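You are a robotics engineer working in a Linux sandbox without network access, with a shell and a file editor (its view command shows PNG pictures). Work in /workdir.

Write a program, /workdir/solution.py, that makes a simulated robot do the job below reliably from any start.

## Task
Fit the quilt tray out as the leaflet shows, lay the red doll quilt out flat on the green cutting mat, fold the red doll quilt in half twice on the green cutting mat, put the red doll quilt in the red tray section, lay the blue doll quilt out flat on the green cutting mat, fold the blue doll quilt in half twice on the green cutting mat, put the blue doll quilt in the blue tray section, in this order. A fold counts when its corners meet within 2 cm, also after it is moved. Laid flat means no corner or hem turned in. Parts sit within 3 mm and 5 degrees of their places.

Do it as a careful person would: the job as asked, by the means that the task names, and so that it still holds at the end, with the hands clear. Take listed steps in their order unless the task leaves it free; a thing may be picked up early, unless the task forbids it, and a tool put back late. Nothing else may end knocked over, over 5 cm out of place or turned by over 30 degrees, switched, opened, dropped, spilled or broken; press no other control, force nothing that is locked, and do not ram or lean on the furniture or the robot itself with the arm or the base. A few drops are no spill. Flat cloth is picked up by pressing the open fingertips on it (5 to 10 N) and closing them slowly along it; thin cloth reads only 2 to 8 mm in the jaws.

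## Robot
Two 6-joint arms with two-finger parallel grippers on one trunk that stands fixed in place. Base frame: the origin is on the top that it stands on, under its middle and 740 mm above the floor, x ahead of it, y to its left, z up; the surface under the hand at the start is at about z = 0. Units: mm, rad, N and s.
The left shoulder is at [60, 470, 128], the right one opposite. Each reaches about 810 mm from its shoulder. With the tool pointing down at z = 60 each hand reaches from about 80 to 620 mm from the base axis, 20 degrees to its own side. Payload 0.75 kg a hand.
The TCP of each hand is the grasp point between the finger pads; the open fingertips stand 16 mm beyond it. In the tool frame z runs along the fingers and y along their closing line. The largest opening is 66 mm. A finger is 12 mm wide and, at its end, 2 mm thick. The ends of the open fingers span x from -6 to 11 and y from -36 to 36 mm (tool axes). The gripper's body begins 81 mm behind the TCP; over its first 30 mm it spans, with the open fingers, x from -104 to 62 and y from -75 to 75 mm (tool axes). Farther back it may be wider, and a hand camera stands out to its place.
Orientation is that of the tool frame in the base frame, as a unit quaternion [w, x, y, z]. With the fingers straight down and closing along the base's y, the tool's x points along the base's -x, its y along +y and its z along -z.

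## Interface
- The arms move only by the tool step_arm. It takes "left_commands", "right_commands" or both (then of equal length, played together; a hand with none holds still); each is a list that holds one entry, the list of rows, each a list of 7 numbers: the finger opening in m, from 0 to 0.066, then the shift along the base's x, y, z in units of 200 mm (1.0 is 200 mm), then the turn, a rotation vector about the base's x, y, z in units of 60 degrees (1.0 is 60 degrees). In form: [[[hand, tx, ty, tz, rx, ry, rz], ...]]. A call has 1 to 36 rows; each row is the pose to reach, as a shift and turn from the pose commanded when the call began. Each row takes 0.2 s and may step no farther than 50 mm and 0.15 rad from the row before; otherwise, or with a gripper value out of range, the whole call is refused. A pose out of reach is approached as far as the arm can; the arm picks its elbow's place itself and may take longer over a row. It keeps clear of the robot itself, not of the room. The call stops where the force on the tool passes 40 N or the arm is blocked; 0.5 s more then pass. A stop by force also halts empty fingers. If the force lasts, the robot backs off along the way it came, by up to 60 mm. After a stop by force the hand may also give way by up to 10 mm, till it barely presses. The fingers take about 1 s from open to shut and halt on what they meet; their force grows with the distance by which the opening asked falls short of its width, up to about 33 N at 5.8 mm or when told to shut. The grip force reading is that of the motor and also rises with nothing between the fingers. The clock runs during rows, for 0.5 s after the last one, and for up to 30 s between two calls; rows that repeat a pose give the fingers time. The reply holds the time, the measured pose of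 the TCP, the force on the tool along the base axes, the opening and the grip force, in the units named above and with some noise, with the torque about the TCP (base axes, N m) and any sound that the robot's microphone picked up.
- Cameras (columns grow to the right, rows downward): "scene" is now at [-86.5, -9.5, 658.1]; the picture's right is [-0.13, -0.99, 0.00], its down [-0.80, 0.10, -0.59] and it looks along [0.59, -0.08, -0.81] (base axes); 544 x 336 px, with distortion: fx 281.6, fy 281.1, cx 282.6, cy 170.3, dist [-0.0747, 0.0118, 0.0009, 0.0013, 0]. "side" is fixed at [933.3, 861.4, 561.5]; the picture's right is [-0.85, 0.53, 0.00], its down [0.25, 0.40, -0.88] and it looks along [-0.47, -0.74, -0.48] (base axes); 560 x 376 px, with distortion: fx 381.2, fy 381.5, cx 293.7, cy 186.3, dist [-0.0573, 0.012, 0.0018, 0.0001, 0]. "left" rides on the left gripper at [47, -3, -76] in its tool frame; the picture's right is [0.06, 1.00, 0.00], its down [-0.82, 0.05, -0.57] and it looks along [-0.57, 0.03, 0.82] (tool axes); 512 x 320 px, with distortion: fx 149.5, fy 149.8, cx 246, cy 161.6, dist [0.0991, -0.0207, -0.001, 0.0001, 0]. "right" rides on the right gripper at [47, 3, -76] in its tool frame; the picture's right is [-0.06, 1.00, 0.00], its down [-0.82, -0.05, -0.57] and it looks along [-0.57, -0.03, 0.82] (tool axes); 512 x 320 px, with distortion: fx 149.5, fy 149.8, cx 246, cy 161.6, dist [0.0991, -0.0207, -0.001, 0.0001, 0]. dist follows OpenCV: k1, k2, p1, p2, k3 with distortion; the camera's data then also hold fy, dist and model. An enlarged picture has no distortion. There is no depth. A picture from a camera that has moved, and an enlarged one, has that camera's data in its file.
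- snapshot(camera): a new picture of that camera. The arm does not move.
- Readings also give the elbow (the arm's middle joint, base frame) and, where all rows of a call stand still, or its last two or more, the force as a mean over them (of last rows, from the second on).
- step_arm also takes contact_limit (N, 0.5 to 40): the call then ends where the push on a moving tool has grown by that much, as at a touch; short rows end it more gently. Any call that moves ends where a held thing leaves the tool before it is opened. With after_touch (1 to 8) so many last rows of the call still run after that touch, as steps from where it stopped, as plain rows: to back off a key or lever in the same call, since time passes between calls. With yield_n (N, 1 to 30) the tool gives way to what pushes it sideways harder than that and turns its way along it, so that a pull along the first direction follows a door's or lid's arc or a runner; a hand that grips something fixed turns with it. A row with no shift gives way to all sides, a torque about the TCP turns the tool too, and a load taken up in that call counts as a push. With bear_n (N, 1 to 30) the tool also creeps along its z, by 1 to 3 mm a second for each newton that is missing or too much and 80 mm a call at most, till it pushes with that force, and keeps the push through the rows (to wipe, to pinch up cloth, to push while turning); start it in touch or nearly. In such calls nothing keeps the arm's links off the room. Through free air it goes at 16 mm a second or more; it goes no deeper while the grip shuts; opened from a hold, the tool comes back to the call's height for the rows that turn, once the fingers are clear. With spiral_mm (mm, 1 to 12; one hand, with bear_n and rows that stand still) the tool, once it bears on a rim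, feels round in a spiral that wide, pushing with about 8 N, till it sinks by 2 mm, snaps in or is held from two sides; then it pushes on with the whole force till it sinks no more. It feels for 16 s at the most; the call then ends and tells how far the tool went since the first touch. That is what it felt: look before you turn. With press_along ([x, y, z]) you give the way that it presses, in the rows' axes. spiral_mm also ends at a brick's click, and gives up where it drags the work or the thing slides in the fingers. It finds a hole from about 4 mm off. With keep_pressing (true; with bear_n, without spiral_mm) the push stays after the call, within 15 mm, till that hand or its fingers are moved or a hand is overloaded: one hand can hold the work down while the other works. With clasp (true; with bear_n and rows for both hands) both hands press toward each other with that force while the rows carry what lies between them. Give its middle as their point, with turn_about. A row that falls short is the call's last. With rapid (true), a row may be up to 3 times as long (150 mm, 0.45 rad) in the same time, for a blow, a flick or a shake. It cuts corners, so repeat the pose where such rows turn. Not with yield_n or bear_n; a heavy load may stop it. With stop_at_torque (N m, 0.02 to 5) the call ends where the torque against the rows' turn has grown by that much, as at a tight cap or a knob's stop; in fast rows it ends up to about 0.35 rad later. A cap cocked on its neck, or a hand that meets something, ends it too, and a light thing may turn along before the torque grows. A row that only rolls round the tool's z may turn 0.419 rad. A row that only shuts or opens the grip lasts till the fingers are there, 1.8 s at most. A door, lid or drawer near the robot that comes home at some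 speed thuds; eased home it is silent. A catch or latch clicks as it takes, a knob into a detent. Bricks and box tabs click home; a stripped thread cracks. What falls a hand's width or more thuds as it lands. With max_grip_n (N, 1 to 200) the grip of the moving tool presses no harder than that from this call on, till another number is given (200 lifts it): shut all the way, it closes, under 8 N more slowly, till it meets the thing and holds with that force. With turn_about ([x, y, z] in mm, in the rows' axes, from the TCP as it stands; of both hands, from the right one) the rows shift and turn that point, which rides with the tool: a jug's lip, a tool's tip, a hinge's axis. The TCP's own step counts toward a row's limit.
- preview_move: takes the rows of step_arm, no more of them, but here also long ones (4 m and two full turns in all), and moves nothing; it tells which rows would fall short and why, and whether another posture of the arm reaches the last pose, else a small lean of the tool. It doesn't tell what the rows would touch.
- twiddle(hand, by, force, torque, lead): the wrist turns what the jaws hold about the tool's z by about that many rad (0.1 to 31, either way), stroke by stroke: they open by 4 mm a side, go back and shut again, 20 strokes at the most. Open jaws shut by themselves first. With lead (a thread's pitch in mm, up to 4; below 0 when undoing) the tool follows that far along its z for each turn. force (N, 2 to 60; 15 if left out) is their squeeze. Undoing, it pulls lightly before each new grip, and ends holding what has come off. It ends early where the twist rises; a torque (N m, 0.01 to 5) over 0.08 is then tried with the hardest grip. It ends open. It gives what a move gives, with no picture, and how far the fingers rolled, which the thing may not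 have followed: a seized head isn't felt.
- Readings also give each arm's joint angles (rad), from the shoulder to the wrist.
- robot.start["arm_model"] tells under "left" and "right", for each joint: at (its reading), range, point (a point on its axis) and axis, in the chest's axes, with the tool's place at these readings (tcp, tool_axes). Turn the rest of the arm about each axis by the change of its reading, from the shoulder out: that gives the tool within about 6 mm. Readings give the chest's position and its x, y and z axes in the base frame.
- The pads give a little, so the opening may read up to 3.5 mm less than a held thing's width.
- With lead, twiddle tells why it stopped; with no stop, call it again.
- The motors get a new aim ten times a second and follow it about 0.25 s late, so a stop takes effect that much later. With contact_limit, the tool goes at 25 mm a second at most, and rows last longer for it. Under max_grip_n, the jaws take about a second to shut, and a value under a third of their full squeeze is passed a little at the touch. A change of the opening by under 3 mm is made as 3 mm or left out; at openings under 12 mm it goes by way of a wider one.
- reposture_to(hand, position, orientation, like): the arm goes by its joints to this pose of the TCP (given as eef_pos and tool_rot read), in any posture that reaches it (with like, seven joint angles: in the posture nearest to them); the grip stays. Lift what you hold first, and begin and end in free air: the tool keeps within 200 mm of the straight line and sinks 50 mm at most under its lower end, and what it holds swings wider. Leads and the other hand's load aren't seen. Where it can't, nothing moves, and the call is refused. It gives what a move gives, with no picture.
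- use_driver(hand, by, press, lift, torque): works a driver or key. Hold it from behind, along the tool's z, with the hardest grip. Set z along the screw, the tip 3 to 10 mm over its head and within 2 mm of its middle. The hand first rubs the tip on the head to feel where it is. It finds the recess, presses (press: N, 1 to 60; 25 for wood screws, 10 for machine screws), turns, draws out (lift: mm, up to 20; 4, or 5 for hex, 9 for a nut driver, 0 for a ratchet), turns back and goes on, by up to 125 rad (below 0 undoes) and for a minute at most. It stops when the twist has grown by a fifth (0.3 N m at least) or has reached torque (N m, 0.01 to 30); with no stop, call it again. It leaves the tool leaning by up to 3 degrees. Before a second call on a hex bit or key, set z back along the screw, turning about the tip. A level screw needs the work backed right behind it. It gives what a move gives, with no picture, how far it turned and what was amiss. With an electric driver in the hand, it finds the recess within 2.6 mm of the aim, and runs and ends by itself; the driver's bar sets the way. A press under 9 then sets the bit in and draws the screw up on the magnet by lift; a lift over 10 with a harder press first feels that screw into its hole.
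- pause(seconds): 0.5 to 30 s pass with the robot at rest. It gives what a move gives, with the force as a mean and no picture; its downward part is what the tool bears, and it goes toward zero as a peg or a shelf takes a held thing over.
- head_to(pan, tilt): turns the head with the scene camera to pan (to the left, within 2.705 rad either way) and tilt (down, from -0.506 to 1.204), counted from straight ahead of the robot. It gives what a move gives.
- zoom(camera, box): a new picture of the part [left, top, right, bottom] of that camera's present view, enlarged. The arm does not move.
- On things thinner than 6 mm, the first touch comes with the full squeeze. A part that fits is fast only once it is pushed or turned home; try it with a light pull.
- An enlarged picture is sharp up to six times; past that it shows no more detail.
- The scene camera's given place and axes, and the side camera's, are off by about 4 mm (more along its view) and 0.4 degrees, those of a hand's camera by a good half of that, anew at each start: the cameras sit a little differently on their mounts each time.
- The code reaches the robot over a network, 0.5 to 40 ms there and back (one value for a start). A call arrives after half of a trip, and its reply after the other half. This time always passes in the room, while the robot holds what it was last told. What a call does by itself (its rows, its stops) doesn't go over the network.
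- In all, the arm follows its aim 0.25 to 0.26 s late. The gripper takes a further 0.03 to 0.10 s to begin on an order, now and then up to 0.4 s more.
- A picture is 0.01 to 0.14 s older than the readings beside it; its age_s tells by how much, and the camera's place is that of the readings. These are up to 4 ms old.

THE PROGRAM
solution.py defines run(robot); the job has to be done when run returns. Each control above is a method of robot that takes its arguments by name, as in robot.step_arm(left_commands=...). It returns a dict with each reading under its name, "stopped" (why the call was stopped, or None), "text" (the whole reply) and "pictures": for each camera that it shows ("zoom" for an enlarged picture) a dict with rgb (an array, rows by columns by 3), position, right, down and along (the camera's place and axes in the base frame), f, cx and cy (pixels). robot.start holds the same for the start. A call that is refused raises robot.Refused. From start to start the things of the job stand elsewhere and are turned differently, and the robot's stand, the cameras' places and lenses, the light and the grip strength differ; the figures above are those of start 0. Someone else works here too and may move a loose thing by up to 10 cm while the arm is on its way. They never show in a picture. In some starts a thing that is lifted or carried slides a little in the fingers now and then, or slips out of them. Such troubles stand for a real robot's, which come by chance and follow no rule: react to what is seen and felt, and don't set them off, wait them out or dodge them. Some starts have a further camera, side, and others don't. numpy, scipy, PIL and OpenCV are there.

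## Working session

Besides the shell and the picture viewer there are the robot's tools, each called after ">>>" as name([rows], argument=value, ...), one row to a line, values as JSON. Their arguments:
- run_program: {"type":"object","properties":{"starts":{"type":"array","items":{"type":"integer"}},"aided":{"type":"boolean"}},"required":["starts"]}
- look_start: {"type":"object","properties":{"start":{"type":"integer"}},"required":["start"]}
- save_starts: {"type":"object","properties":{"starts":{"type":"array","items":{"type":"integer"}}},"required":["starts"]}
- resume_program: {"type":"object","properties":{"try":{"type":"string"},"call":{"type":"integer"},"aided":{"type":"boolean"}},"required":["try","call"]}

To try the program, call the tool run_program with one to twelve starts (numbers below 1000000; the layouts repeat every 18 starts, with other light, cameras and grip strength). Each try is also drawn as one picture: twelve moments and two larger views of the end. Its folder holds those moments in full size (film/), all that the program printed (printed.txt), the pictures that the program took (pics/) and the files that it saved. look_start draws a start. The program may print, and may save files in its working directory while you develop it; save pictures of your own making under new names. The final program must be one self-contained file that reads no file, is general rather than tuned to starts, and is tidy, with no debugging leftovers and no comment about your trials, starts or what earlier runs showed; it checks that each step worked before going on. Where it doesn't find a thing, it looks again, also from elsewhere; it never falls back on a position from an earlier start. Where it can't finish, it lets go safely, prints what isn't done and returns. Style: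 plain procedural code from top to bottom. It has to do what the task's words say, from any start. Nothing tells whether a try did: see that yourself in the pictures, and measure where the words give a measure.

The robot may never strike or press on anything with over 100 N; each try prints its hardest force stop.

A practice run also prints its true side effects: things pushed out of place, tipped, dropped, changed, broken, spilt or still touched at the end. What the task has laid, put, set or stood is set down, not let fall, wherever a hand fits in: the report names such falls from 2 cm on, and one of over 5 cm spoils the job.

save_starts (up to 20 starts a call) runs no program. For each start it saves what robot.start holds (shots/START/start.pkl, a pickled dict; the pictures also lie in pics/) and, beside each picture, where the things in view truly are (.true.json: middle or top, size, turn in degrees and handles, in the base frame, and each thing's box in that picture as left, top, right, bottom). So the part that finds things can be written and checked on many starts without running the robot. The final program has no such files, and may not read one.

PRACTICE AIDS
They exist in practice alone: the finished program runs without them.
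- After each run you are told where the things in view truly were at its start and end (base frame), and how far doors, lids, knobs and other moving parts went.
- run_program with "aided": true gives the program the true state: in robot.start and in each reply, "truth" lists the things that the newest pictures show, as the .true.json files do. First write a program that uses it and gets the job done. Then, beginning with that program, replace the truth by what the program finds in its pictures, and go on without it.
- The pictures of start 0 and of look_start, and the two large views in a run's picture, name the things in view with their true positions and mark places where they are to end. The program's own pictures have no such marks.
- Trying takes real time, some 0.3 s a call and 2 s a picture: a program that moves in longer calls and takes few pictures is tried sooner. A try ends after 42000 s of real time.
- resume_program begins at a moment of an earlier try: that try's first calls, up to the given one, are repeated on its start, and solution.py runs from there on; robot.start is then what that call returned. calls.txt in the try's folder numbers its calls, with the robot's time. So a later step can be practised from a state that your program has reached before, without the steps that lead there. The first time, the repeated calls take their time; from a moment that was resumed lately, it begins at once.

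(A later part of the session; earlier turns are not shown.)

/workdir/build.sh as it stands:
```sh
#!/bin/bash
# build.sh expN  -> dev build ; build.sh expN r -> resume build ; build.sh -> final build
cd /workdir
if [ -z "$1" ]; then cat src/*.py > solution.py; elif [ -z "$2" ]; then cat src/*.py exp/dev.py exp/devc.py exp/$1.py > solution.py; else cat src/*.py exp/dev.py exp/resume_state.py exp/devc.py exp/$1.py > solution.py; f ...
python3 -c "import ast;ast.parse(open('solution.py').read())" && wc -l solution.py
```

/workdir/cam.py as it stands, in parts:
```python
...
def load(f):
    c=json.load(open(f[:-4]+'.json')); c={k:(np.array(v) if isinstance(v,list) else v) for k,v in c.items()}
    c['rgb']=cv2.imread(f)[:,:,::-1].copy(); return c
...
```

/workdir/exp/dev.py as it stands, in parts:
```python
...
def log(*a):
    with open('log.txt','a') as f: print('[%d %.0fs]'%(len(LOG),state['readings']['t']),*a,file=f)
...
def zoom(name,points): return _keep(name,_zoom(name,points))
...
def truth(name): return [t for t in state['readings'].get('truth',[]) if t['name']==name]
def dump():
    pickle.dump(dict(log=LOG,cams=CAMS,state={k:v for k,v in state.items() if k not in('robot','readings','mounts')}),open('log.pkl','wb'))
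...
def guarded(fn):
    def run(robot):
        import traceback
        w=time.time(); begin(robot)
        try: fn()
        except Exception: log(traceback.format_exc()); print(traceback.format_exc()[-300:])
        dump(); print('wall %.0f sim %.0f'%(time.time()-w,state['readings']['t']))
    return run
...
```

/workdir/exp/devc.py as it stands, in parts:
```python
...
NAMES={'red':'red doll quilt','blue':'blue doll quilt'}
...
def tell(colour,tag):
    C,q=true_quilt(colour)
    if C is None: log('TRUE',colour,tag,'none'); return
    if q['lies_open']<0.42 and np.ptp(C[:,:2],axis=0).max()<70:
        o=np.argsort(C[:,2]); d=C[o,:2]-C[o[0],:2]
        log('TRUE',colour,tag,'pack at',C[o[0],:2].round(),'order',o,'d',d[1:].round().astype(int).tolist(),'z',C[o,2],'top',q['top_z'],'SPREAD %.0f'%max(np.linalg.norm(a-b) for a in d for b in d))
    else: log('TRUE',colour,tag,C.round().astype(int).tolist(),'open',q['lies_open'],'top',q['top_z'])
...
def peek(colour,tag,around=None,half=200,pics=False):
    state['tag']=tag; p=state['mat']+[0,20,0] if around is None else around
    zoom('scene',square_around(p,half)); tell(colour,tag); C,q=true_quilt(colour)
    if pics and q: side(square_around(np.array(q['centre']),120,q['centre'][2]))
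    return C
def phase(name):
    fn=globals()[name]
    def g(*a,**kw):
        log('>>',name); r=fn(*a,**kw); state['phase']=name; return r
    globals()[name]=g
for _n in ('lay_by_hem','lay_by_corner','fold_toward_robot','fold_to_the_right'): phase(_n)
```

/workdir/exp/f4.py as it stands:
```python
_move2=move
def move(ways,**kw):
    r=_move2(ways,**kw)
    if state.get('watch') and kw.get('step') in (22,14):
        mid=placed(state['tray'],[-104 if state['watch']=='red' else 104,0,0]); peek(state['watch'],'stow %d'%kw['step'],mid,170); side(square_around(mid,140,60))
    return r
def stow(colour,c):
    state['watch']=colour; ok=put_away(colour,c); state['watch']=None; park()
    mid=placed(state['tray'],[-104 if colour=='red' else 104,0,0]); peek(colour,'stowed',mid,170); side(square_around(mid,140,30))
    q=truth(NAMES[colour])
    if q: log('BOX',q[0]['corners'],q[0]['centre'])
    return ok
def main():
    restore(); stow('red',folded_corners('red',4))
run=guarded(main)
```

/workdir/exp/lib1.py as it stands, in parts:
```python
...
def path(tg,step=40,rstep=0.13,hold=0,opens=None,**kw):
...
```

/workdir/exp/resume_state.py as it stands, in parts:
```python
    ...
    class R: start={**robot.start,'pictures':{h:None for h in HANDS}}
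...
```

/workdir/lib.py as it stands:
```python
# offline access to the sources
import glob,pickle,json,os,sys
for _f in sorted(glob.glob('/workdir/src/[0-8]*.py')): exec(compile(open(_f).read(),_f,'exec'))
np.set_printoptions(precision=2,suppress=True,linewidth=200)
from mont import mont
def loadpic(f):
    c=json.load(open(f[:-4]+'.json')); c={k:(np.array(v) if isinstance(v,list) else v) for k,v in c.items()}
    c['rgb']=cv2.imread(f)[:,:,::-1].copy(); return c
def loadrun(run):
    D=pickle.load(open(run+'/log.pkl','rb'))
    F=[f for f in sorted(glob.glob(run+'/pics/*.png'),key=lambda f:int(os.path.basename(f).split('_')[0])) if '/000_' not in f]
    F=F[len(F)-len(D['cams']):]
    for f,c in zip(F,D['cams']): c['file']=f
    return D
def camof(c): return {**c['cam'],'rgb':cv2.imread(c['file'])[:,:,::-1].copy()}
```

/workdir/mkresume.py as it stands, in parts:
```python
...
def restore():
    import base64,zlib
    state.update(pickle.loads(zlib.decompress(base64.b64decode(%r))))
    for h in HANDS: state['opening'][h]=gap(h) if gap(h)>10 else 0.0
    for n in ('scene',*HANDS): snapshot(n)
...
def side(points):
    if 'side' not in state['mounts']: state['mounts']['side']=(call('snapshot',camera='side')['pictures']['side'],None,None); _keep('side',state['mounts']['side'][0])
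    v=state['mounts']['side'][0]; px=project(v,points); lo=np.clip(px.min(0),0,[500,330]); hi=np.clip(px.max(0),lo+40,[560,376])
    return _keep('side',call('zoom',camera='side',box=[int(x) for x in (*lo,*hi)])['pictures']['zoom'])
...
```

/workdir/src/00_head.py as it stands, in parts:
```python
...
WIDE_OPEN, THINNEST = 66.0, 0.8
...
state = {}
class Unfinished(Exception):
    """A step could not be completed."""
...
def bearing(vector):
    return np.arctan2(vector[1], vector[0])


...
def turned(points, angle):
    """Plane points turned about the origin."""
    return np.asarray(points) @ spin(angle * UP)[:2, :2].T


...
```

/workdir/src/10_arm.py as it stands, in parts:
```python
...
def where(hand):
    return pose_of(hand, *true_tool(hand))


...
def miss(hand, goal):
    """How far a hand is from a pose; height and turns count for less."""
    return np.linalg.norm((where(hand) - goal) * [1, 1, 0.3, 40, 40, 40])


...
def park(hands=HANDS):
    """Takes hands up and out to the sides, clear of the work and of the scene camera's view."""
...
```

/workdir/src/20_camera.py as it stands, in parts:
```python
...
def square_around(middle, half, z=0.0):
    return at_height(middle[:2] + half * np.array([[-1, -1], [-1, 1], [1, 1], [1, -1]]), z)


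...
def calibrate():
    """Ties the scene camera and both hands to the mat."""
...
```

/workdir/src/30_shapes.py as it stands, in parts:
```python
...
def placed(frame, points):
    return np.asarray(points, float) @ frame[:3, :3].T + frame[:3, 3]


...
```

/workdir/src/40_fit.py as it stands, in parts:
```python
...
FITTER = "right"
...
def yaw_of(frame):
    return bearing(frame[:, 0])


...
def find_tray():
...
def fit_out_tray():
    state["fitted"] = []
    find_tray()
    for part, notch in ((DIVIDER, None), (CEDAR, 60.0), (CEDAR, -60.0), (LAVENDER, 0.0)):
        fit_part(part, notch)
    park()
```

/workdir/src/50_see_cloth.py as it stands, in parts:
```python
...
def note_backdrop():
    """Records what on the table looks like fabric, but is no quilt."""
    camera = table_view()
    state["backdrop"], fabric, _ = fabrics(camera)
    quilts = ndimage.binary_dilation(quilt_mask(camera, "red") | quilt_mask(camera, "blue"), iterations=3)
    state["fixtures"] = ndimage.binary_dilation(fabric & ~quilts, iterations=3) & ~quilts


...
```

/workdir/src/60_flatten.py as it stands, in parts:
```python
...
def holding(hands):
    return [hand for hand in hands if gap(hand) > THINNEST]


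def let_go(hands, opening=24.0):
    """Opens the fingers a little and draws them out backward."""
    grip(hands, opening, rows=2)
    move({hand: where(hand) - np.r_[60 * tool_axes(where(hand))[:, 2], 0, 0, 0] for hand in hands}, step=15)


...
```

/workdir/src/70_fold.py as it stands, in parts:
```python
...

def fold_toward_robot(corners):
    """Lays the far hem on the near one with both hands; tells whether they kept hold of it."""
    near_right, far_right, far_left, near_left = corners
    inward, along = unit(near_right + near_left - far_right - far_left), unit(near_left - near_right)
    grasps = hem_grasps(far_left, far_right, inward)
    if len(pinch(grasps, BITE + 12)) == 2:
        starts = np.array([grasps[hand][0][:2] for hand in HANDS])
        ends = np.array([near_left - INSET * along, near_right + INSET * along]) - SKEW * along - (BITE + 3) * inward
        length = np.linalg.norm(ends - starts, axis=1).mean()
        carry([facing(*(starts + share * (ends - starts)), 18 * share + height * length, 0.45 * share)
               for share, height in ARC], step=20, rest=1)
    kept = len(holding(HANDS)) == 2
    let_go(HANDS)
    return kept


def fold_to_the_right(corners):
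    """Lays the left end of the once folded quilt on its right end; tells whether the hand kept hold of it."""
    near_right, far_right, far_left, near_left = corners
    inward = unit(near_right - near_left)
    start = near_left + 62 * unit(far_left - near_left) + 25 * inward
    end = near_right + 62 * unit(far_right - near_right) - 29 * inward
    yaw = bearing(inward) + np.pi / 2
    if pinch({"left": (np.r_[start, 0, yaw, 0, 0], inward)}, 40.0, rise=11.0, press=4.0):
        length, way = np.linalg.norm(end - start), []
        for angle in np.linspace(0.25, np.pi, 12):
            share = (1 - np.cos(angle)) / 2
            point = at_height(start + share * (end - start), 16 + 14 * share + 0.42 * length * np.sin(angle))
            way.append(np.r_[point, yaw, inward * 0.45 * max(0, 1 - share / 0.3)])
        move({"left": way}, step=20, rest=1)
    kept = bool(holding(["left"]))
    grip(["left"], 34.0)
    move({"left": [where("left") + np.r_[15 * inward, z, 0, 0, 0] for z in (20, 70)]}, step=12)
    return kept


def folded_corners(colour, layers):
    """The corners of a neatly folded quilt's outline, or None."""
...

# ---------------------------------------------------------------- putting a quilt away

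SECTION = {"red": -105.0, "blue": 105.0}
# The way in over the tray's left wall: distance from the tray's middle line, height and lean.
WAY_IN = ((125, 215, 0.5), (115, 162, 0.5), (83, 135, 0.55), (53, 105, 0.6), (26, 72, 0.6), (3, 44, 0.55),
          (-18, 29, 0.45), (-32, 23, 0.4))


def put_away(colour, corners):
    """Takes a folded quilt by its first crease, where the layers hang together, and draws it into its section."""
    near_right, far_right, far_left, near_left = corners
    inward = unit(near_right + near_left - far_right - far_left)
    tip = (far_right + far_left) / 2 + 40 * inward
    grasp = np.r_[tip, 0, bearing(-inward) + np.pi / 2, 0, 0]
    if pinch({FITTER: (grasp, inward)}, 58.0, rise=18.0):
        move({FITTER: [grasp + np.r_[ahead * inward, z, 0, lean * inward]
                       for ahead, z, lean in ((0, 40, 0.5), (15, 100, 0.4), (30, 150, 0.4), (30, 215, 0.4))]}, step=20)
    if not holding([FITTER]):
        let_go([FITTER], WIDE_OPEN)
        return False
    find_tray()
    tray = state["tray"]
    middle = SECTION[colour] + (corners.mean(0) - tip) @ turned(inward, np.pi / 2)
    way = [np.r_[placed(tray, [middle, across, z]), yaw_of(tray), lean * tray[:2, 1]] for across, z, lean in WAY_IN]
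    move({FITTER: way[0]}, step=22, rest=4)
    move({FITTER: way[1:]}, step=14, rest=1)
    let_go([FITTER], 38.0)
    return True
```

```bash
cd /workdir; cat runs/035*/log.txt; ls runs/035*; cat mkresume.py show.py maps.py; cat runs/035*/printed.txt | tail -30
```

```text
[1 191s]   pic 0 scene
[2 191s]   pic 1 left
[3 191s]   pic 2 right
[4 191s]   pic 3 scene
[4 191s] TRUE red  pack at [ 205. -184.] order [1 2 3 0] d [[-4, -4], [0, -12], [-4, 0]] z [ 3.  8. 14. 21.] top 31.0 SPREAD 13
[4 191s] SEEN [[203, -202], [337, -175], [320, -28], [189, -40]] [137. 148. 132. 162.] rough 12
[5 196s]   move right (316.1 -103.4 44.0 | 98.2 -17.9 -2.6) err (-1.0 -4.2 -5.0 | -0.6 -0.6 -0.4) F [0.6, 0.4, 3.1] gap 58.1 
[6 196s]   pic 4 scene
[7 197s]   move right (316.1 -103.4 18.0 | 98.2 -17.9 -2.6) err (0.5 -1.5 -1.0 | -0.0 -0.4 -0.1) F [0.3, -0.9, 3.0] gap 58.1 
[8 199s]   hold right {'bear_n': 5.0, 'press_along': [0, 0, -1]} (317.3 -104.9 13.6 | 98.1 -18.2 -2.7) F [2.3, 2.1, 9.5] gap 57.4 0.1 
[9 202s] PINCH {'right': ('(288.8 -107.3 0.0 | 98.2 0.0 0.0)', 8.4)}
[10 204s]   move right (259.2 -111.6 215.0 | 98.2 -22.7 -3.3) err (-4.2 3.3 -9.1 | 0.7 -0.8 -1.6) F [-5.9, -8.8, -4.3] gap 8.4 
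[11 204s]   pic 5 scene
[11 204s]     fit r229 1 q 0.87 [368.6 -420.8 -0.2 | yaw -1.7 tilt 0.1 -0.1] moved (0.2 -0.2 0.0 | -0.1 -0.1 0.0)
[12 210s]   move right (266.9 -292.5 214.4 | -1.7 0.9 28.6) err (-2.4 -1.9 2.1 | 1.2 0.1 -1.7) F [5.3, 3.3, 1.4] gap 8.4 
[13 210s]   pic 6 scene
[13 210s] TRUE red stow 22 pack at [ 229. -304.] order [1 2 3 0] d [[-24, -3], [-32, 8], [-21, 18]] z [ 73. 101. 109. 115.] top 244.0 SPREAD 33
[14 210s]   pic 7 side
[15 210s]   pic 8 side
[16 215s]   move right (262.6 -449.7 22.6 | -1.7 0.7 22.9) err (-1.9 3.2 3.1 | -0.9 -0.3 1.3) F [-4.4, 2.6, 3.8] gap 8.4 
[17 215s]   pic 9 scene
[17 215s] TRUE red stow 14 pack at [ 187. -351.] order [2 1 3 0] d [[19, 26], [-6, 2], [6, 5]] z [ 9. 13. 22. 28.] top 56.0 SPREAD 35
[18 215s]   pic 10 side
[19 221s]   hold right {} (260.7 -448.6 24.7 | -2.9 0.2 23.8) F [-3.2, 1.1, 1.2] gap 38.4 0.1 
[20 222s]   move right (260.6 -472.9 79.6 | -2.9 0.2 23.8) err (2.7 -1.5 1.9 | 0.1 1.0 -0.3) F [0.6, 0.2, -5.3] gap 38.4 
[21 225s]   move right (250.0 -490.0 200.0 | 0.0 0.0 0.0) err (0.6 1.1 -1.5 | 0.5 -0.4 0.0) F [-4.3, 0.0, -3.7] gap 38.4 
[22 225s]   pic 11 scene
[22 225s] TRUE red stowed pack at [ 186. -351.] order [2 1 3 0] d [[20, 26], [-6, 3], [7, 5]] z [ 9. 13. 22. 28.] top 40.0 SPREAD 35
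[23 225s]   pic 12 side
[23 225s] BOX [[351.0, -337.0, 15.0], [193.0, -346.0, 22.0], [209.0, -475.0, 39.0], [342.0, -473.0, 16.0]] [275.0, -403.0, 19.0]
calls.txt
film
film.png
log.pkl
log.txt
pics
printed.txt
solution.py
# mkresume.py run -> exp/resume_state.py (calibration of that run, for resume_program)
import sys,pickle,base64,zlib
st=pickle.load(open(sys.argv[1]+'/log.pkl','rb'))['state']
keep={k:st[k] for k in st if k in ('offsets','doubt','mat','scene error','mat colour','tray','divider','fitted','off','backdrop','fixtures','true mat','tried','let go at')}
if 'backdrop' in keep: keep['backdrop']=keep['backdrop'].astype('float16').round(1)
open('exp/resume_state.py','w').write('''
def restore():
    import base64,zlib
    state.update(pickle.loads(zlib.decompress(base64.b64decode(%r))))
    for h in HANDS: state['opening'][h]=gap(h) if gap(h)>10 else 0.0
    for n in ('scene',*HANDS): snapshot(n)
_begin=begin
def begin(robot):
    class R: start={**robot.start,'pictures':{h:None for h in HANDS}}
    _begin(R); state['robot']=robot
def side(points):
    if 'side' not in state['mounts']: state['mounts']['side']=(call('snapshot',camera='side')['pictures']['side'],None,None); _keep('side',state['mounts']['side'][0])
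    v=state['mounts']['side'][0]; px=project(v,points); lo=np.clip(px.min(0),0,[500,330]); hi=np.clip(px.max(0),lo+40,[560,376])
    return _keep('side',call('zoom',camera='side',box=[int(x) for x in (*lo,*hi)])['pictures']['zoom'])
'''%base64.b64encode(zlib.compress(pickle.dumps(keep))))
# show.py run [names] [first last] : montage of a run's pictures, labelled by tag
import sys
from lib import *
run=sys.argv[1]; names=sys.argv[2].split(',') if len(sys.argv)>2 else None
lo,hi=(int(sys.argv[3]),int(sys.argv[4])) if len(sys.argv)>4 else (17,999)
cols=int(sys.argv[5]) if len(sys.argv)>5 else 4
D=loadrun(run); ims=[]
for k,c in enumerate(D['cams']):
    if lo<=k<=hi and (names is None or names==['all'] or c['name'] in names):
        im=cv2.imread(c['file']); cv2.putText(im,'%d %s'%(k,c['tag']),(4,22),0,0.8,(0,255,255),2); ims.append(im)
mont('tmp/m.png',ims,cols,1600//cols,int(1600//cols*0.68)); print(len(ims))
# maps.py cols colour runs... : outline pictures with grasps
import sys
from lib import *
cols=int(sys.argv[1]); colour=sys.argv[2]; ims=[]
for run in sys.argv[3:]:
    run,_,rng=run.partition(':'); D=loadrun(run); state.clear(); state.update(D['state']); row=[]
    for k,c in enumerate(D['cams']):
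        if 'outline' not in c or (colour!='all' and not c['tag'].startswith(colour)): continue
        m=from_above(camof(c),*table_limits(),0.0,CELL)[:,:,::-1].copy(); P=lambda p:np.round((np.asarray(p)[...,:2]-table_limits()[0])/CELL)[...,::-1].astype(np.int32)
        if c['outline'] is not None: cv2.polylines(m,[P(c['outline'])],True,(0,255,255),1)
        for g in c.get('grasps',[]): cv2.circle(m,tuple(int(v) for v in P(g)),5,(255,0,255),-1)
        q=[t for t in c['truth'] or [] if t['name']==c['tag'].split()[0]+' doll quilt']
        if q and 'true mat' in state:
            for p in q[0]['own_corners']: cv2.circle(m,tuple(int(v) for v in P(turned(p[:2]-state['true mat'],state['mat'][2])+state['mat'][:2])),3,(0,0,0),-1)
        m=m[::-1,::-1][95:470,135:510].copy(); cv2.putText(m,run.split('start')[1]+' #%d '%c['n']+c['tag'][4:].replace('lay_by_',''),(4,24),0,0.75,(0,0,0),2); row.append(m)
    if rng: a,b=rng.split(','); row=row[int(a):int(b)]
    ims+=row
w=min(330,1900//cols); mont('tmp/m.png',ims,cols,w,w); print(len(ims))
wall 390 sim 225
```

```bash
cd /workdir; for r in 033 034; do grep -E "hold|PINCH|TRUE" runs/$r*/log.txt | cut -c1-200; echo; done; python3 - <<'E'
import pickle
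D=pickle.load(open('runs/035_start2/log.pkl','rb')) if __import__('os').path.exists('runs/035_start2/log.pkl') else None
import glob
f=glob.glob('runs/035*/log.pkl')[0]; D=pickle.load(open(f,'rb'))
for t in D['cams'][-2]['truth']: print(t)
E
```

```text
[4 191s] TRUE red  pack at [ 205. -184.] order [1 2 3 0] d [[-4, -4], [0, -12], [-4, 0]] z [ 3.  8. 14. 21.] top 31.0 SPREAD 13
[9 199s]   hold right {'bear_n': 5, 'press_along': [0, 0, -1]} (319.4 -120.1 13.6 | 98.2 -18.0 -2.7) F [2.4, 1.4, 9.8] gap 57.4 0.0 
[10 202s] PINCH {'right': ('(290.5 -122.0 0.0 | 98.2 0.0 0.0)', 9.9)}
[11 202s] TRUE red pinched pack at [ 211. -186.] order [1 2 3 0] d [[-4, -4], [0, -11], [-4, 1]] z [ 3.  8. 14. 21.] top 54.0 SPREAD 13
[15 205s] TRUE red hang pack at [ 270. -183.] order [1 2 0 3] d [[-11, -1], [-36, 1], [-28, -14]] z [76. 79. 89. 89.] top 220.0 SPREAD 36
[18 209s] TRUE red down pack at [ 209. -198.] order [1 2 3 0] d [[-9, 0], [-7, -5], [-15, 9]] z [ 3.  8. 16. 21.] top 58.0 SPREAD 17
[20 210s]   hold right {} (290.3 -122.0 18.8 | 98.0 -27.7 -2.9) F [-6.8, -7.4, 0.9] gap 39.9 0.0 
[21 210s] TRUE red open pack at [ 209. -198.] order [1 2 3 0] d [[-8, 0], [-7, -6], [-15, 8]] z [ 3.  8. 15. 21.] top 38.0 SPREAD 17
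[25 218s] TRUE red  pack at [ 209. -198.] order [1 2 3 0] d [[-8, 0], [-7, -6], [-14, 8]] z [ 3.  8. 16. 22.] top 32.0 SPREAD 16

[4 191s] TRUE red  pack at [ 205. -184.] order [1 2 3 0] d [[-4, -4], [0, -12], [-4, 0]] z [ 3.  8. 14. 21.] top 31.0 SPREAD 13
[9 199s]   hold right {'bear_n': 5.0, 'press_along': [0, 0, -1]} (316.3 -105.3 12.5 | -81.6 -17.7 -2.9) F [3.0, 1.4, 7.1] gap 57.8 0.0 
[10 202s] PINCH {'right': ('(288.8 -107.3 0.0 | -81.8 0.0 0.0)', 9.9)}
[14 214s] TRUE red stow 22 pack at [ 308. -384.] order [1 2 3 0] d [[5, 9], [15, 21], [30, 9]] z [101. 108. 114. 119.] top 251.0 SPREAD 31
[18 218s] TRUE red stow 14 pack at [ 317. -368.] order [1 2 3 0] d [[12, 8], [23, 15], [40, -2]] z [ 9. 11. 13. 17.] top 64.0 SPREAD 40
[20 219s]   hold right {} (252.7 -419.1 37.2 | 89.9 25.1 -1.0) F [0.4, 1.0, 2.2] gap 38.4 0.0 
[23 226s] TRUE red stowed pack at [ 318. -368.] order [1 2 3 0] d [[12, 8], [23, 15], [40, -2]] z [ 9. 10. 13. 17.] top 46.0 SPREAD 40

{'name': 'oak quilt tray', 'centre': [382.0, -418.0, 25.0], 'size': [212.0, 406.0, 50.0], 'yaw': -91.0, 'tilt': 0, 'foot_top_z': [0.0, 50.0]}
{'name': 'tray divider', 'centre': [291.0, -233.0, 36.0], 'size': [194.0, 12.0, 56.0], 'yaw': 0.0, 'tilt': 0, 'foot_top_z': [8.0, 64.0]}
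{'name': 'cedar block', 'centre': [421.0, -234.0, 24.0], 'size': [32.0, 40.0, 32.0], 'yaw': 0.0, 'tilt': 0, 'foot_top_z': [8.0, 40.0]}
{'name': 'lavender block', 'centre': [481.0, -234.0, 24.0], 'size': [32.0, 40.0, 32.0], 'yaw': 0.0, 'tilt': 0, 'foot_top_z': [8.0, 40.0]}
{'name': 'cedar block', 'centre': [541.0, -234.0, 24.0], 'size': [32.0, 40.0, 32.0], 'yaw': 0.0, 'tilt': 0, 'foot_top_z': [8.0, 40.0]}
{'name': 'red doll quilt', 'centre': [275.0, -403.0, 19.0], 'corners': [[351.0, -337.0, 15.0], [193.0, -346.0, 22.0], [209.0, -475.0, 39.0], [342.0, -473.0, 16.0]], 'top_z': 40.0, 'own_corners': [[206.0, -344.0, 28.0], [219.0, -323.0, 13.0], [199.0, -349.0, 9.0], [193.0, -346.0, 22.0]], 'lies_open': 0.28}
{'name': 'green cutting mat', 'top': [380.0, -50.0, 0.0], 'size': [380.0, 380.0], 'yaw': -90.0}
{'name': 'red tray section', 'top': [278.0, -416.0, 6.0], 'size': [192.0, 178.0], 'yaw': -91.0}
{'name': 'blue doll quilt', 'centre': [548.0, 211.0, 22.0], 'corners': [[598.0, 284.0, 14.0], [487.0, 267.0, 10.0], [457.0, 176.0, 27.0], [641.0, 160.0, 3.0]], 'top_z': 74.0, 'own_corners': [[460.0, 215.0, 3.0], [576.0, 277.0, 3.0], [668.0, 195.0, 9.0], [546.0, 214.0, 74.0]], 'lies_open': 0.28}
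{'name': 'blue tray section', 'top': [486.0, -420.0, 6.0], 'size': [192.0, 178.0], 'yaw': -91.0}
{'name': 'fittings holder', 'centre': [376.0, -233.0, 10.0], 'size': [56.0, 370.0, 20.0], 'yaw': -90.0, 'tilt': 0, 'foot_top_z': [0.0, 20.0]}
```

```bash
cd /workdir; python3 show.py $(ls -d runs/035*) all 3 12 4
```

```text
10
```

View /workdir/tmp/m.png

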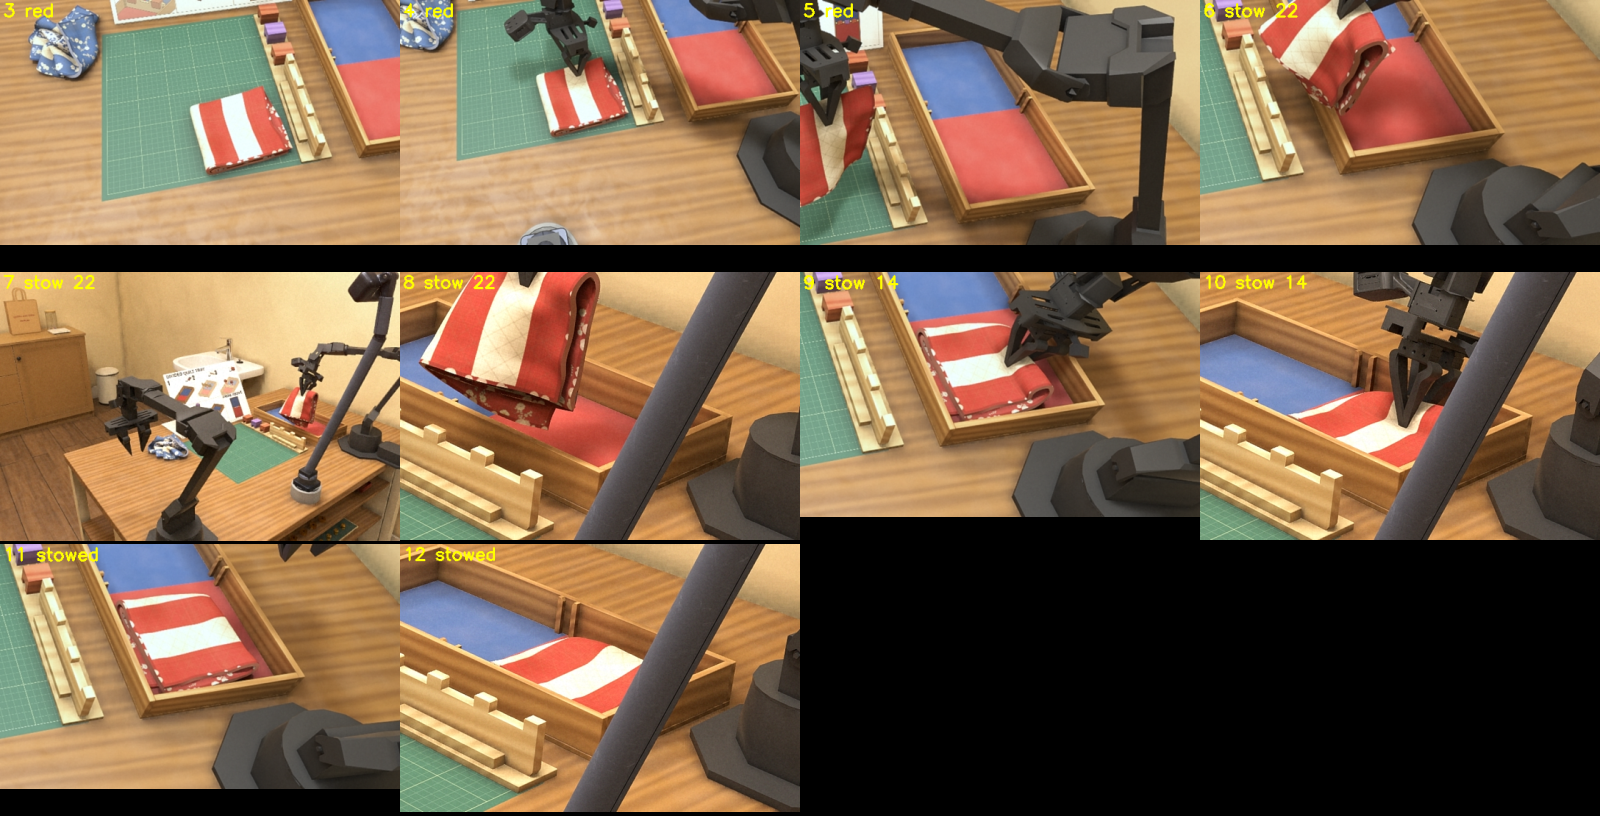

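```bash
cd /workdir; python3 - <<'E'
import re
s=open('src/70_fold.py').read()
s=s.replace('''SECTION = {"red": -105.0, "blue": 105.0}''','''SECTION = {"red": -102.0, "blue": 102.0}
SCOOP = {"share": 0.5, "bite": 40.0, "opening": 62.0, "rise": 25.0, "press": 5.0}''')
s=s.replace('''tip = (far_right + far_left) / 2 + 40 * inward''','''tip = far_right + SCOOP["share"] * (far_left - far_right) + SCOOP["bite"] * inward''')
s=s.replace('''58.0, rise=18.0)''','''SCOOP["opening"], SCOOP["rise"], SCOOP["press"])''')
open('src/70_fold.py','w').write(s)
E
cat > exp/f4lib.py <<'E'
_move2=move
def move(ways,**kw):
    r=_move2(ways,**kw)
    if state.get('watch') and kw.get('step') in (22,):
        mid=placed(state['tray'],[-104 if state['watch']=='red' else 104,0,0]); peek(state['watch'],'hang',mid,170); side(square_around(where('right'),110,where('right')[2]-60))
    return r
_hold2=hold_still
def hold_still(hands,rows=1,**kw):
    r=_hold2(hands,rows,**kw)
    if state.get('watch') and 'bear_n' in kw: state['tag']='borne'; side(square_around(where('right'),50,20))
    return r
_pinch2=pinch
def pinch(*a,**kw):
    r=_pinch2(*a,**kw)
    if state.get('watch'): peek(state['watch'],'pinched',where('right'),170); side(square_around(where('right'),50,20))
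    return r
def stow(colour,c):
    log('VARIANT',SCOOP)
    state['watch']=colour; ok=put_away(colour,c); state['watch']=None; park()
    mid=placed(state['tray'],[-104 if colour=='red' else 104,0,0]); peek(colour,'stowed',mid,170); side(square_around(mid,140,30))
    q=truth(NAMES[colour])
    if q: log('BOX',q[0]['corners'],q[0]['centre'])
    return ok
E
cat > var.sh <<'E'
#!/bin/bash
# var.sh "python statements" -> resume build of the stow test with these settings
cd /workdir; { cat exp/f4lib.py; echo "def main():"; echo "    $1"; echo "    restore(); stow('red',folded_corners('red',4))"; echo "run=guarded(main)"; } > exp/f4.py; ./build.sh f4 r
E
chmod +x var.sh; ./var.sh "SCOOP.update(rise=25.,opening=62.,bite=40.)"; ls runs | tail -5
```

```text
1642 solution.py
031_start2
032_start2
033_start2
034_start2
035_start2
```

>>> resume_program(try="031_start2", call=101, aided=true)

```text
start 2: the program ran to its end; ended at 221 s after 24 calls; force stops 0; side effects: none; picture: runs/036_start2/film.png
truly, at the start (base frame, mm): oak quilt tray middle [382.0, -418.0, 25.0], turned -91.0 degrees; tray divider middle [291.0, -233.0, 36.0], turned 0.0 degrees; cedar block middle [421.0, -234.0, 24.0], turned 0.0 degrees; lavender block middle [481.0, -234.0, 24.0], turned 0.0 degrees; cedar block middle [541.0, -234.0, 24.0], turned 0.0 degrees; red doll quilt middle [298.0, 218.0, 20.0], its own corners [[296.0, 214.0, 3.0], [377.0, 276.0, 10.0], [418.0, 149.0, 22.0], [221.0, 128.0, 3.0]], 35% lying open; green cutting mat top [380.0, -50.0, 0.0], turned -90.0 degrees; red tray section top [278.0, -416.0, 6.0], turned -91.0 degrees; blue doll quilt middle [548.0, 211.0, 22.0], its own corners [[460.0, 215.0, 3.0], [576.0, 277.0, 3.0],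 [668.0, 195.0, 9.0], [546.0, 214.0, 74.0]], 28% lying open; blue tray section top [486.0, -420.0, 6.0], turned -91.0 degrees; fittings holder middle [376.0, -233.0, 10.0], turned -90.0 degrees
truly, at the end (base frame, mm): oak quilt tray middle [382.0, -418.0, 25.0], turned -91.0 degrees; tray divider middle [291.0, -233.0, 36.0], turned 0.0 degrees; cedar block middle [421.0, -234.0, 24.0], turned 0.0 degrees; lavender block middle [481.0, -234.0, 24.0], turned 0.0 degrees; cedar block middle [541.0, -234.0, 24.0], turned 0.0 degrees; red doll quilt middle [280.0, -402.0, 19.0], its own corners [[213.0, -340.0, 27.0], [230.0, -319.0, 16.0], [207.0, -342.0, 9.0], [201.0, -340.0, 20.0]], 28% lying open; green cutting mat top [380.0, -50.0, 0.0], turned -90.0 degrees; red tray section top [278.0, -416.0, 6.0], turned -91.0 degrees; blue doll quilt middle [548.0, 211.0, 22.0], its own corners [[460.0, 215.0, 3.0], [576.0, 277.0, 3.0], [668.0, 195.0, 9.0], [546.0, 214.0, 74.0]], 28% lying open; blue tray section top [486.0, -420.0, 6.0], turned -91.0 degrees; fittings holder middle [376.0, -233.0, 10.0], turned -90.0 degrees
wall 241 sim 221
```

```bash
cd /workdir; grep -E "hold|PINCH|TRUE|BOX" runs/036*/log.txt | cut -c1-200; ./var.sh "SCOOP.update(rise=28.,opening=48.,bite=24.)"
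```

```text
[4 191s] TRUE red  pack at [ 205. -184.] order [1 2 3 0] d [[-4, -4], [0, -12], [-4, 0]] z [ 3.  8. 14. 21.] top 31.0 SPREAD 13
[8 200s]   hold right {'bear_n': 5.0, 'press_along': [0, 0, -1]} (317.5 -105.0 17.3 | 98.1 -23.7 -3.6) F [2.4, 1.5, 7.1] gap 61.6 0.0 
[11 202s] PINCH {'right': ('(288.8 -107.3 0.0 | 98.2 0.0 0.0)', 8.7)}
[12 202s] TRUE red pinched pack at [ 205. -184.] order [1 2 3 0] d [[-4, -4], [0, -12], [-4, 1]] z [ 3.  8. 14. 21.] top 36.0 SPREAD 14
[17 211s] TRUE red hang pack at [ 238. -301.] order [1 2 3 0] d [[-30, -2], [-36, 8], [-27, 17]] z [ 70. 100. 107. 115.] top 242.0 SPREAD 37
[20 217s]   hold right {} (263.3 -448.8 24.6 | -2.7 0.7 23.6) F [-1.5, 0.4, 2.7] gap 38.4 0.0 
[23 221s] TRUE red stowed pack at [ 194. -344.] order [2 1 3 0] d [[23, 23], [-6, 2], [6, 2]] z [ 9. 16. 20. 27.] top 38.0 SPREAD 36
[24 221s] BOX [[201.0, -340.0, 20.0], [209.0, -471.0, 36.0], [344.0, -477.0, 17.0], [361.0, -341.0, 14.0]] [280.0, -402.0, 19.0]
1642 solution.py
```

>>> resume_program(try="031_start2", call=101, aided=true)

```text
start 2: the program ran to its end; ended at 221 s after 24 calls; force stops 0; side effects: none; picture: runs/037_start2/film.png
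truly, at the start (base frame, mm): oak quilt tray middle [382.0, -418.0, 25.0], turned -91.0 degrees; tray divider middle [291.0, -233.0, 36.0], turned 0.0 degrees; cedar block middle [421.0, -234.0, 24.0], turned 0.0 degrees; lavender block middle [481.0, -234.0, 24.0], turned 0.0 degrees; cedar block middle [541.0, -234.0, 24.0], turned 0.0 degrees; red doll quilt middle [298.0, 218.0, 20.0], its own corners [[296.0, 214.0, 3.0], [377.0, 276.0, 10.0], [418.0, 149.0, 22.0], [221.0, 128.0, 3.0]], 35% lying open; green cutting mat top [380.0, -50.0, 0.0], turned -90.0 degrees; red tray section top [278.0, -416.0, 6.0], turned -91.0 degrees; blue doll quilt middle [548.0, 211.0, 22.0], its own corners [[460.0, 215.0, 3.0], [576.0, 277.0, 3.0], [668.0, 195.0, 9.0], [546.0, 214.0, 74.0]], 28% lying open; blue tray section top [486.0, -420.0, 6.0], turned -91.0 degrees; fittings holder middle [376.0, -233.0, 10.0], turned -90.0 degrees
truly, at the end (base frame, mm): oak quilt tray middle [382.0, -418.0, 25.0], turned -91.0 degrees; tray divider middle [291.0, -233.0, 36.0], turned 0.0 degrees; cedar block middle [421.0, -234.0, 24.0], turned 0.0 degrees; lavender block middle [481.0, -234.0, 24.0], turned 0.0 degrees; cedar block middle [541.0, -234.0, 24.0], turned 0.0 degrees; red doll quilt middle [276.0, -386.0, 18.0], its own corners [[217.0, -319.0, 33.0], [209.0, -320.0, 12.0], [204.0, -319.0, 17.0], [199.0, -320.0, 26.0]], 26% lying open; green cutting mat top [380.0, -50.0, 0.0], turned -90.0 degrees; red tray section top [278.0, -416.0, 6.0], turned -91.0 degrees; blue doll quilt middle [548.0, 211.0, 22.0], its own corners [[460.0, 215.0, 3.0], [576.0, 277.0, 3.0], [668.0, 195.0, 9.0], [546.0, 214.0, 74.0]], 28% lying open; blue tray section top [486.0, -420.0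, 6.0], turned -91.0 degrees; fittings holder middle [376.0, -233.0, 10.0], turned -90.0 degrees
wall 257 sim 221
```

```bash
cd /workdir; grep -E "hold|PINCH|TRUE|BOX" runs/037*/log.txt | cut -c1-200; cat shows.py
```

```text
[4 191s] TRUE red  pack at [ 205. -184.] order [1 2 3 0] d [[-4, -4], [0, -12], [-4, 0]] z [ 3.  8. 14. 21.] top 31.0 SPREAD 13
[8 200s]   hold right {'bear_n': 5.0, 'press_along': [0, 0, -1]} (325.4 -103.0 18.9 | 98.1 -35.3 -4.8) F [7.2, 5.5, 8.2] gap 47.1 0.0 
[11 202s] PINCH {'right': ('(304.7 -105.0 0.0 | 98.2 0.0 0.0)', 8.7)}
[12 202s] TRUE red pinched pack at [ 205. -184.] order [1 2 3 0] d [[-4, -4], [0, -12], [-4, 0]] z [ 3.  8. 14. 21.] top 35.0 SPREAD 13
[17 211s] TRUE red hang pack at [ 227. -300.] order [1 2 3 0] d [[-6, 5], [-22, 12], [-17, 24]] z [72. 76. 85. 94.] top 229.0 SPREAD 29
[20 217s]   hold right {} (263.4 -446.7 23.5 | -2.6 0.4 23.3) F [-1.5, 0.4, 1.4] gap 37.6 0.0 
[23 221s] TRUE red stowed pack at [ 196. -322.] order [1 2 3 0] d [[-5, 1], [-10, 0], [8, 1]] z [12. 17. 26. 33.] top 36.0 SPREAD 18
[24 221s] BOX [[199.0, -320.0, 26.0], [206.0, -454.0, 9.0], [343.0, -459.0, 22.0], [356.0, -326.0, 17.0]] [276.0, -386.0, 18.0]
# shows.py names lo cols run1 run2 ... : one montage over several runs
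import sys
from lib import *
names=sys.argv[1].split(','); lo=int(sys.argv[2]); cols=int(sys.argv[3]); ims=[]
for run in sys.argv[4:]:
    D=loadrun(run)
    for k,c in enumerate(D['cams']):
        if k>=lo and (c['name'] in names or c['name']+':'+str(c['tag']) in names):
            im=cv2.imread(c['file']); cv2.putText(im,'%s %d %s'%(run[5:],k,c['tag']),(4,22),0,0.8,(0,255,255),2); ims.append(im)
mont('tmp/m.png',ims,cols,1600//cols,int(1600//cols*0.68)); print(len(ims))
```

```bash
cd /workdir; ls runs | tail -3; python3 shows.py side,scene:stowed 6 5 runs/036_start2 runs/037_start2
```

```text
035_start2
036_start2
037_start2
10
```

View /workdir/tmp/m.png

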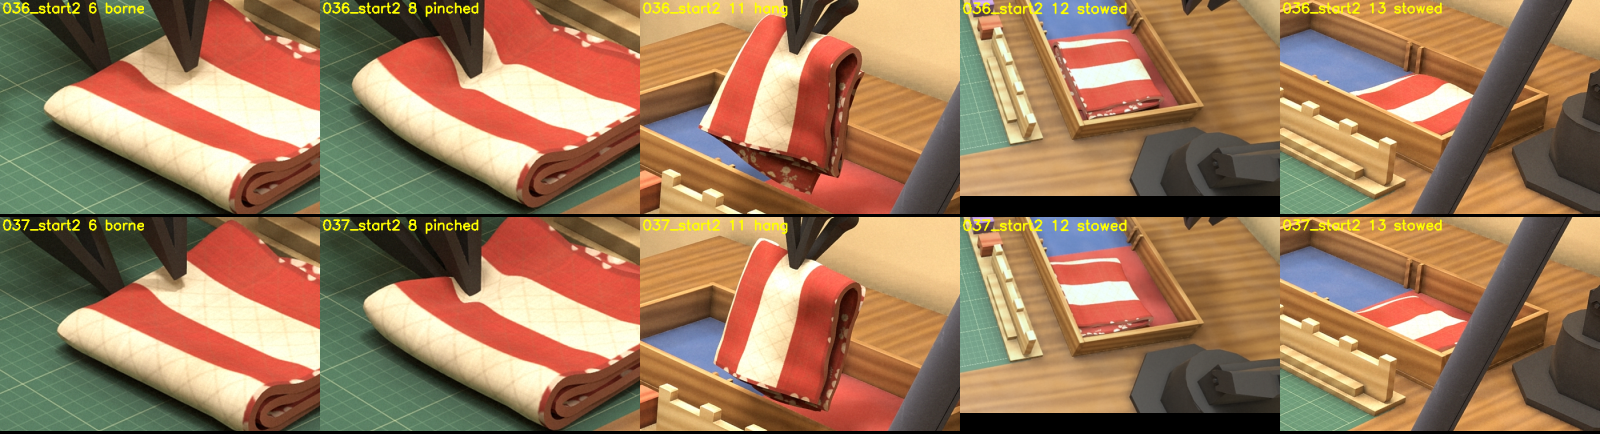

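```bash
cd /workdir; python3 - <<'E'
s=open('src/70_fold.py').read()
i=s.index('# ---------------------------------------------------------------- putting a quilt away')
s=s[:i]+'''# ---------------------------------------------------------------- putting a quilt away

SECTION = {"red": -102.0, "blue": 102.0}
SCOOP = {"share": 0.5, "bite": 24.0, "opening": 48.0, "rise": 28.0, "press": 5.0}
# The way in over the tray's left wall: distance from the tray's middle line, height and lean.
WAY_IN = ((125, 240, 0.5), (112, 178, 0.5), (80, 150, 0.55), (46, 118, 0.6), (15, 82, 0.6), (-12, 50, 0.55),
          (-36, 30, 0.45), (-50, 22, 0.4))


def section_view(colour):
    park()
    return zoom("scene", square_around(placed(state["tray"], [SECTION[colour], 0, 0]), 150, 25.0))


def put_away(colour, corners):
    """Takes a folded quilt by its first crease, where the layers hang together, and draws it into its section."""
    near_right, far_right, far_left, near_left = corners
    inward = unit(near_right + near_left - far_right - far_left)
    tip = far_right + SCOOP["share"] * (far_left - far_right) + SCOOP["bite"] * inward
    grasp = np.r_[tip, 0, bearing(-inward) + np.pi / 2, 0, 0]
    if pinch({FITTER: (grasp, inward)}, SCOOP["opening"], SCOOP["rise"], SCOOP["press"]):
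        move({FITTER: [grasp + np.r_[ahead * inward, z, 0, lean * inward]
                       for ahead, z, lean in ((0, 40, 0.55), (15, 100, 0.45), (40, 160, 0.45), (40, 240, 0.45))]}, step=20)
    middle = SECTION[colour] + (corners.mean(0) - tip) @ turned(inward, np.pi / 2)
    for _ in range(4):
        if not holding([FITTER]):
            let_go([FITTER], WIDE_OPEN)
            return False
        find_tray()
        tray = state["tray"]
        way = [np.r_[placed(tray, [middle, across, z]), yaw_of(tray), lean * tray[:2, 1]] for across, z, lean in WAY_IN]
        if miss(FITTER, way[0]) < 12:
            break
        move({FITTER: way[0]}, step=22, rest=3)
    move({FITTER: way[1:]}, step=14, rest=1)
    let_go([FITTER], 30.0)
    return True
'''
open('src/70_fold.py','w').write(s)
open('src/90_main.py','w').write('''

# ---------------------------------------------------------------- the job

def fold_and_stow(colour):
    for _ in range(4):
        if not fold_toward_robot(lay_flat(colour)):
            continue
        corners = folded_corners(colour, 2)
        if corners is None or not fold_to_the_right(corners):
            continue
        for _ in range(3):
            corners = folded_corners(colour, 4)
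            if corners is None:
                break
            section_view(colour)
            if put_away(colour, corners):
                section_view(colour)
                return
    raise Unfinished(f"the {colour} quilt could not be folded and put away")


def do_job():
    calibrate()
    fit_out_tray()
    note_backdrop()
    state["tried"] = {"red": [], "blue": []}
    for colour in ("red", "blue"):
        fold_and_stow(colour)
''')
s=open('exp/devc.py').read()
s+='''
_sv=section_view
def section_view(colour):
    state['tag']=colour+' section '+state.get('phase',''); c=_sv(colour); tell(colour,'section'); CAMS[-1]['tray']=state['tray']; return c
phase('put_away')
_fc=folded_corners
def folded_corners(colour,layers):
    r=_fc(colour,layers); log('FOLDED',colour,layers,r is not None); CAMS[-1]['accepted']=r is not None; return r
_lf=lay_flat
def lay_flat(colour):
    r=_lf(colour); log('FLAT',colour); CAMS[-1]['accepted']=True; return r
_pa=put_away
def put_away(colour,c):
    log('VARIANT',SCOOP); r=_pa(colour,c); dump(); return r
'''
open('exp/devc.py','w').write(s)
E
cat > exp/f5.py <<'E'
run=guarded(do_job)
E
cat > summ.py <<'E'
# summ.py runs... : one line per quilt attempt, from the truth beside the pictures
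import sys,pickle,re,numpy as np
def unit(v): return v/np.linalg.norm(v)
def q_of(c,col):
    q=[t for t in c['truth'] or [] if t['name']==col+' doll quilt']; return q[0] if q else None
def two(q):
    C=np.array(q['own_corners']); o=np.argsort(C[:,1]); R,L=C[o[:2]],C[o[2:]]; R=R[np.argsort(R[:,2])]; L=L[np.argsort(L[:,2])]
    al=unit(L[0,:2]-R[0,:2]); ac=np.array([-al[1],al[0]]); f=lambda d:'(%d,%d)'%(round(d[:2]@ac),round(d[:2]@al))
    return 'F1 w%d R%s L%s'%(np.linalg.norm(L[0,:2]-R[0,:2]),f(R[1]-R[0]),f(L[1]-L[0]))
def four(q,al,order=None):
    C=np.array(q['own_corners']); o=np.argsort(C[:,2]) if order is None else order; d=C[o,:2]-C[o[0],:2]; ac=np.array([al[1],-al[0]])
    sp=max(np.linalg.norm(a-b) for a in d for b in d)
    return 'al%s ac%s z%d-%d top%d S%d'%(str([round(x@al) for x in d[1:]]).replace(' ',''),str([round(x@ac) for x in d[1:]]).replace(' ',''),C[:,2].min(),C[:,2].max(),q['top_z'],round(sp)),o
for run in sys.argv[1:]:
    try: D=pickle.load(open(run+'/log.pkl','rb'))
    except Exception: print(run,'no log'); continue
    txt=open(run+'/log.txt').read(); line=run.split('/')[-1]; order=None; last=None
    line+=' takes%d'%len(re.findall(r'take \.\.\.',txt))
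    for c in D['cams']:
        tag=c['tag'] or ''
        if not('outline' in c or 'tray' in c): continue
        col=tag.split()[0]; q=q_of(c,col); ph=tag.split()[-1]
        if col!=last: line+='\n  '+col[0]+':'; last=col; ph='' if 'outline' in c else ph
        if q is None: line+=' ?'; continue
        ok='' if c.get('accepted',True) else '!REJ'
        if 'tray' in c:
            if ph=='put_away': line+=' | IN '+four(q,-c['tray'][:2,0],order)[0]+' @%d,%d'%tuple(np.array(q['centre'][:2])-[t for t in c['truth'] if t['name']==col+' tray section'][0]['top'][:2]) if [t for t in c['truth'] if t['name']==col+' tray section'] else ' | IN '+four(q,-c['tray'][:2,0],order)[0]
        elif ph=='fold_toward_robot' and 'accepted' in c: line+=' | '+two(q)+ok
        elif ph in('fold_to_the_right','put_away') and 'accepted' in c:
            s,o=four(q,np.array([0,-1.]),order if ph=='put_away' else None); order=o; line+=' | F2 '+s+ok
        else:
            line+={'lay_by_hem':'H','lay_by_corner':'C'}.get(ph,'.')
            if c.get('accepted'): line+='[%.2f top%d]'%(q['lies_open'],q['top_z'])
    if 'Traceback' in txt: line+='\n  EXC '+txt.strip().splitlines()[-1][:150]
    print(line,'t=%d'%D['log'][-1]['r']['t'])
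E
./build.sh f5
```

```text
1653 solution.py
```

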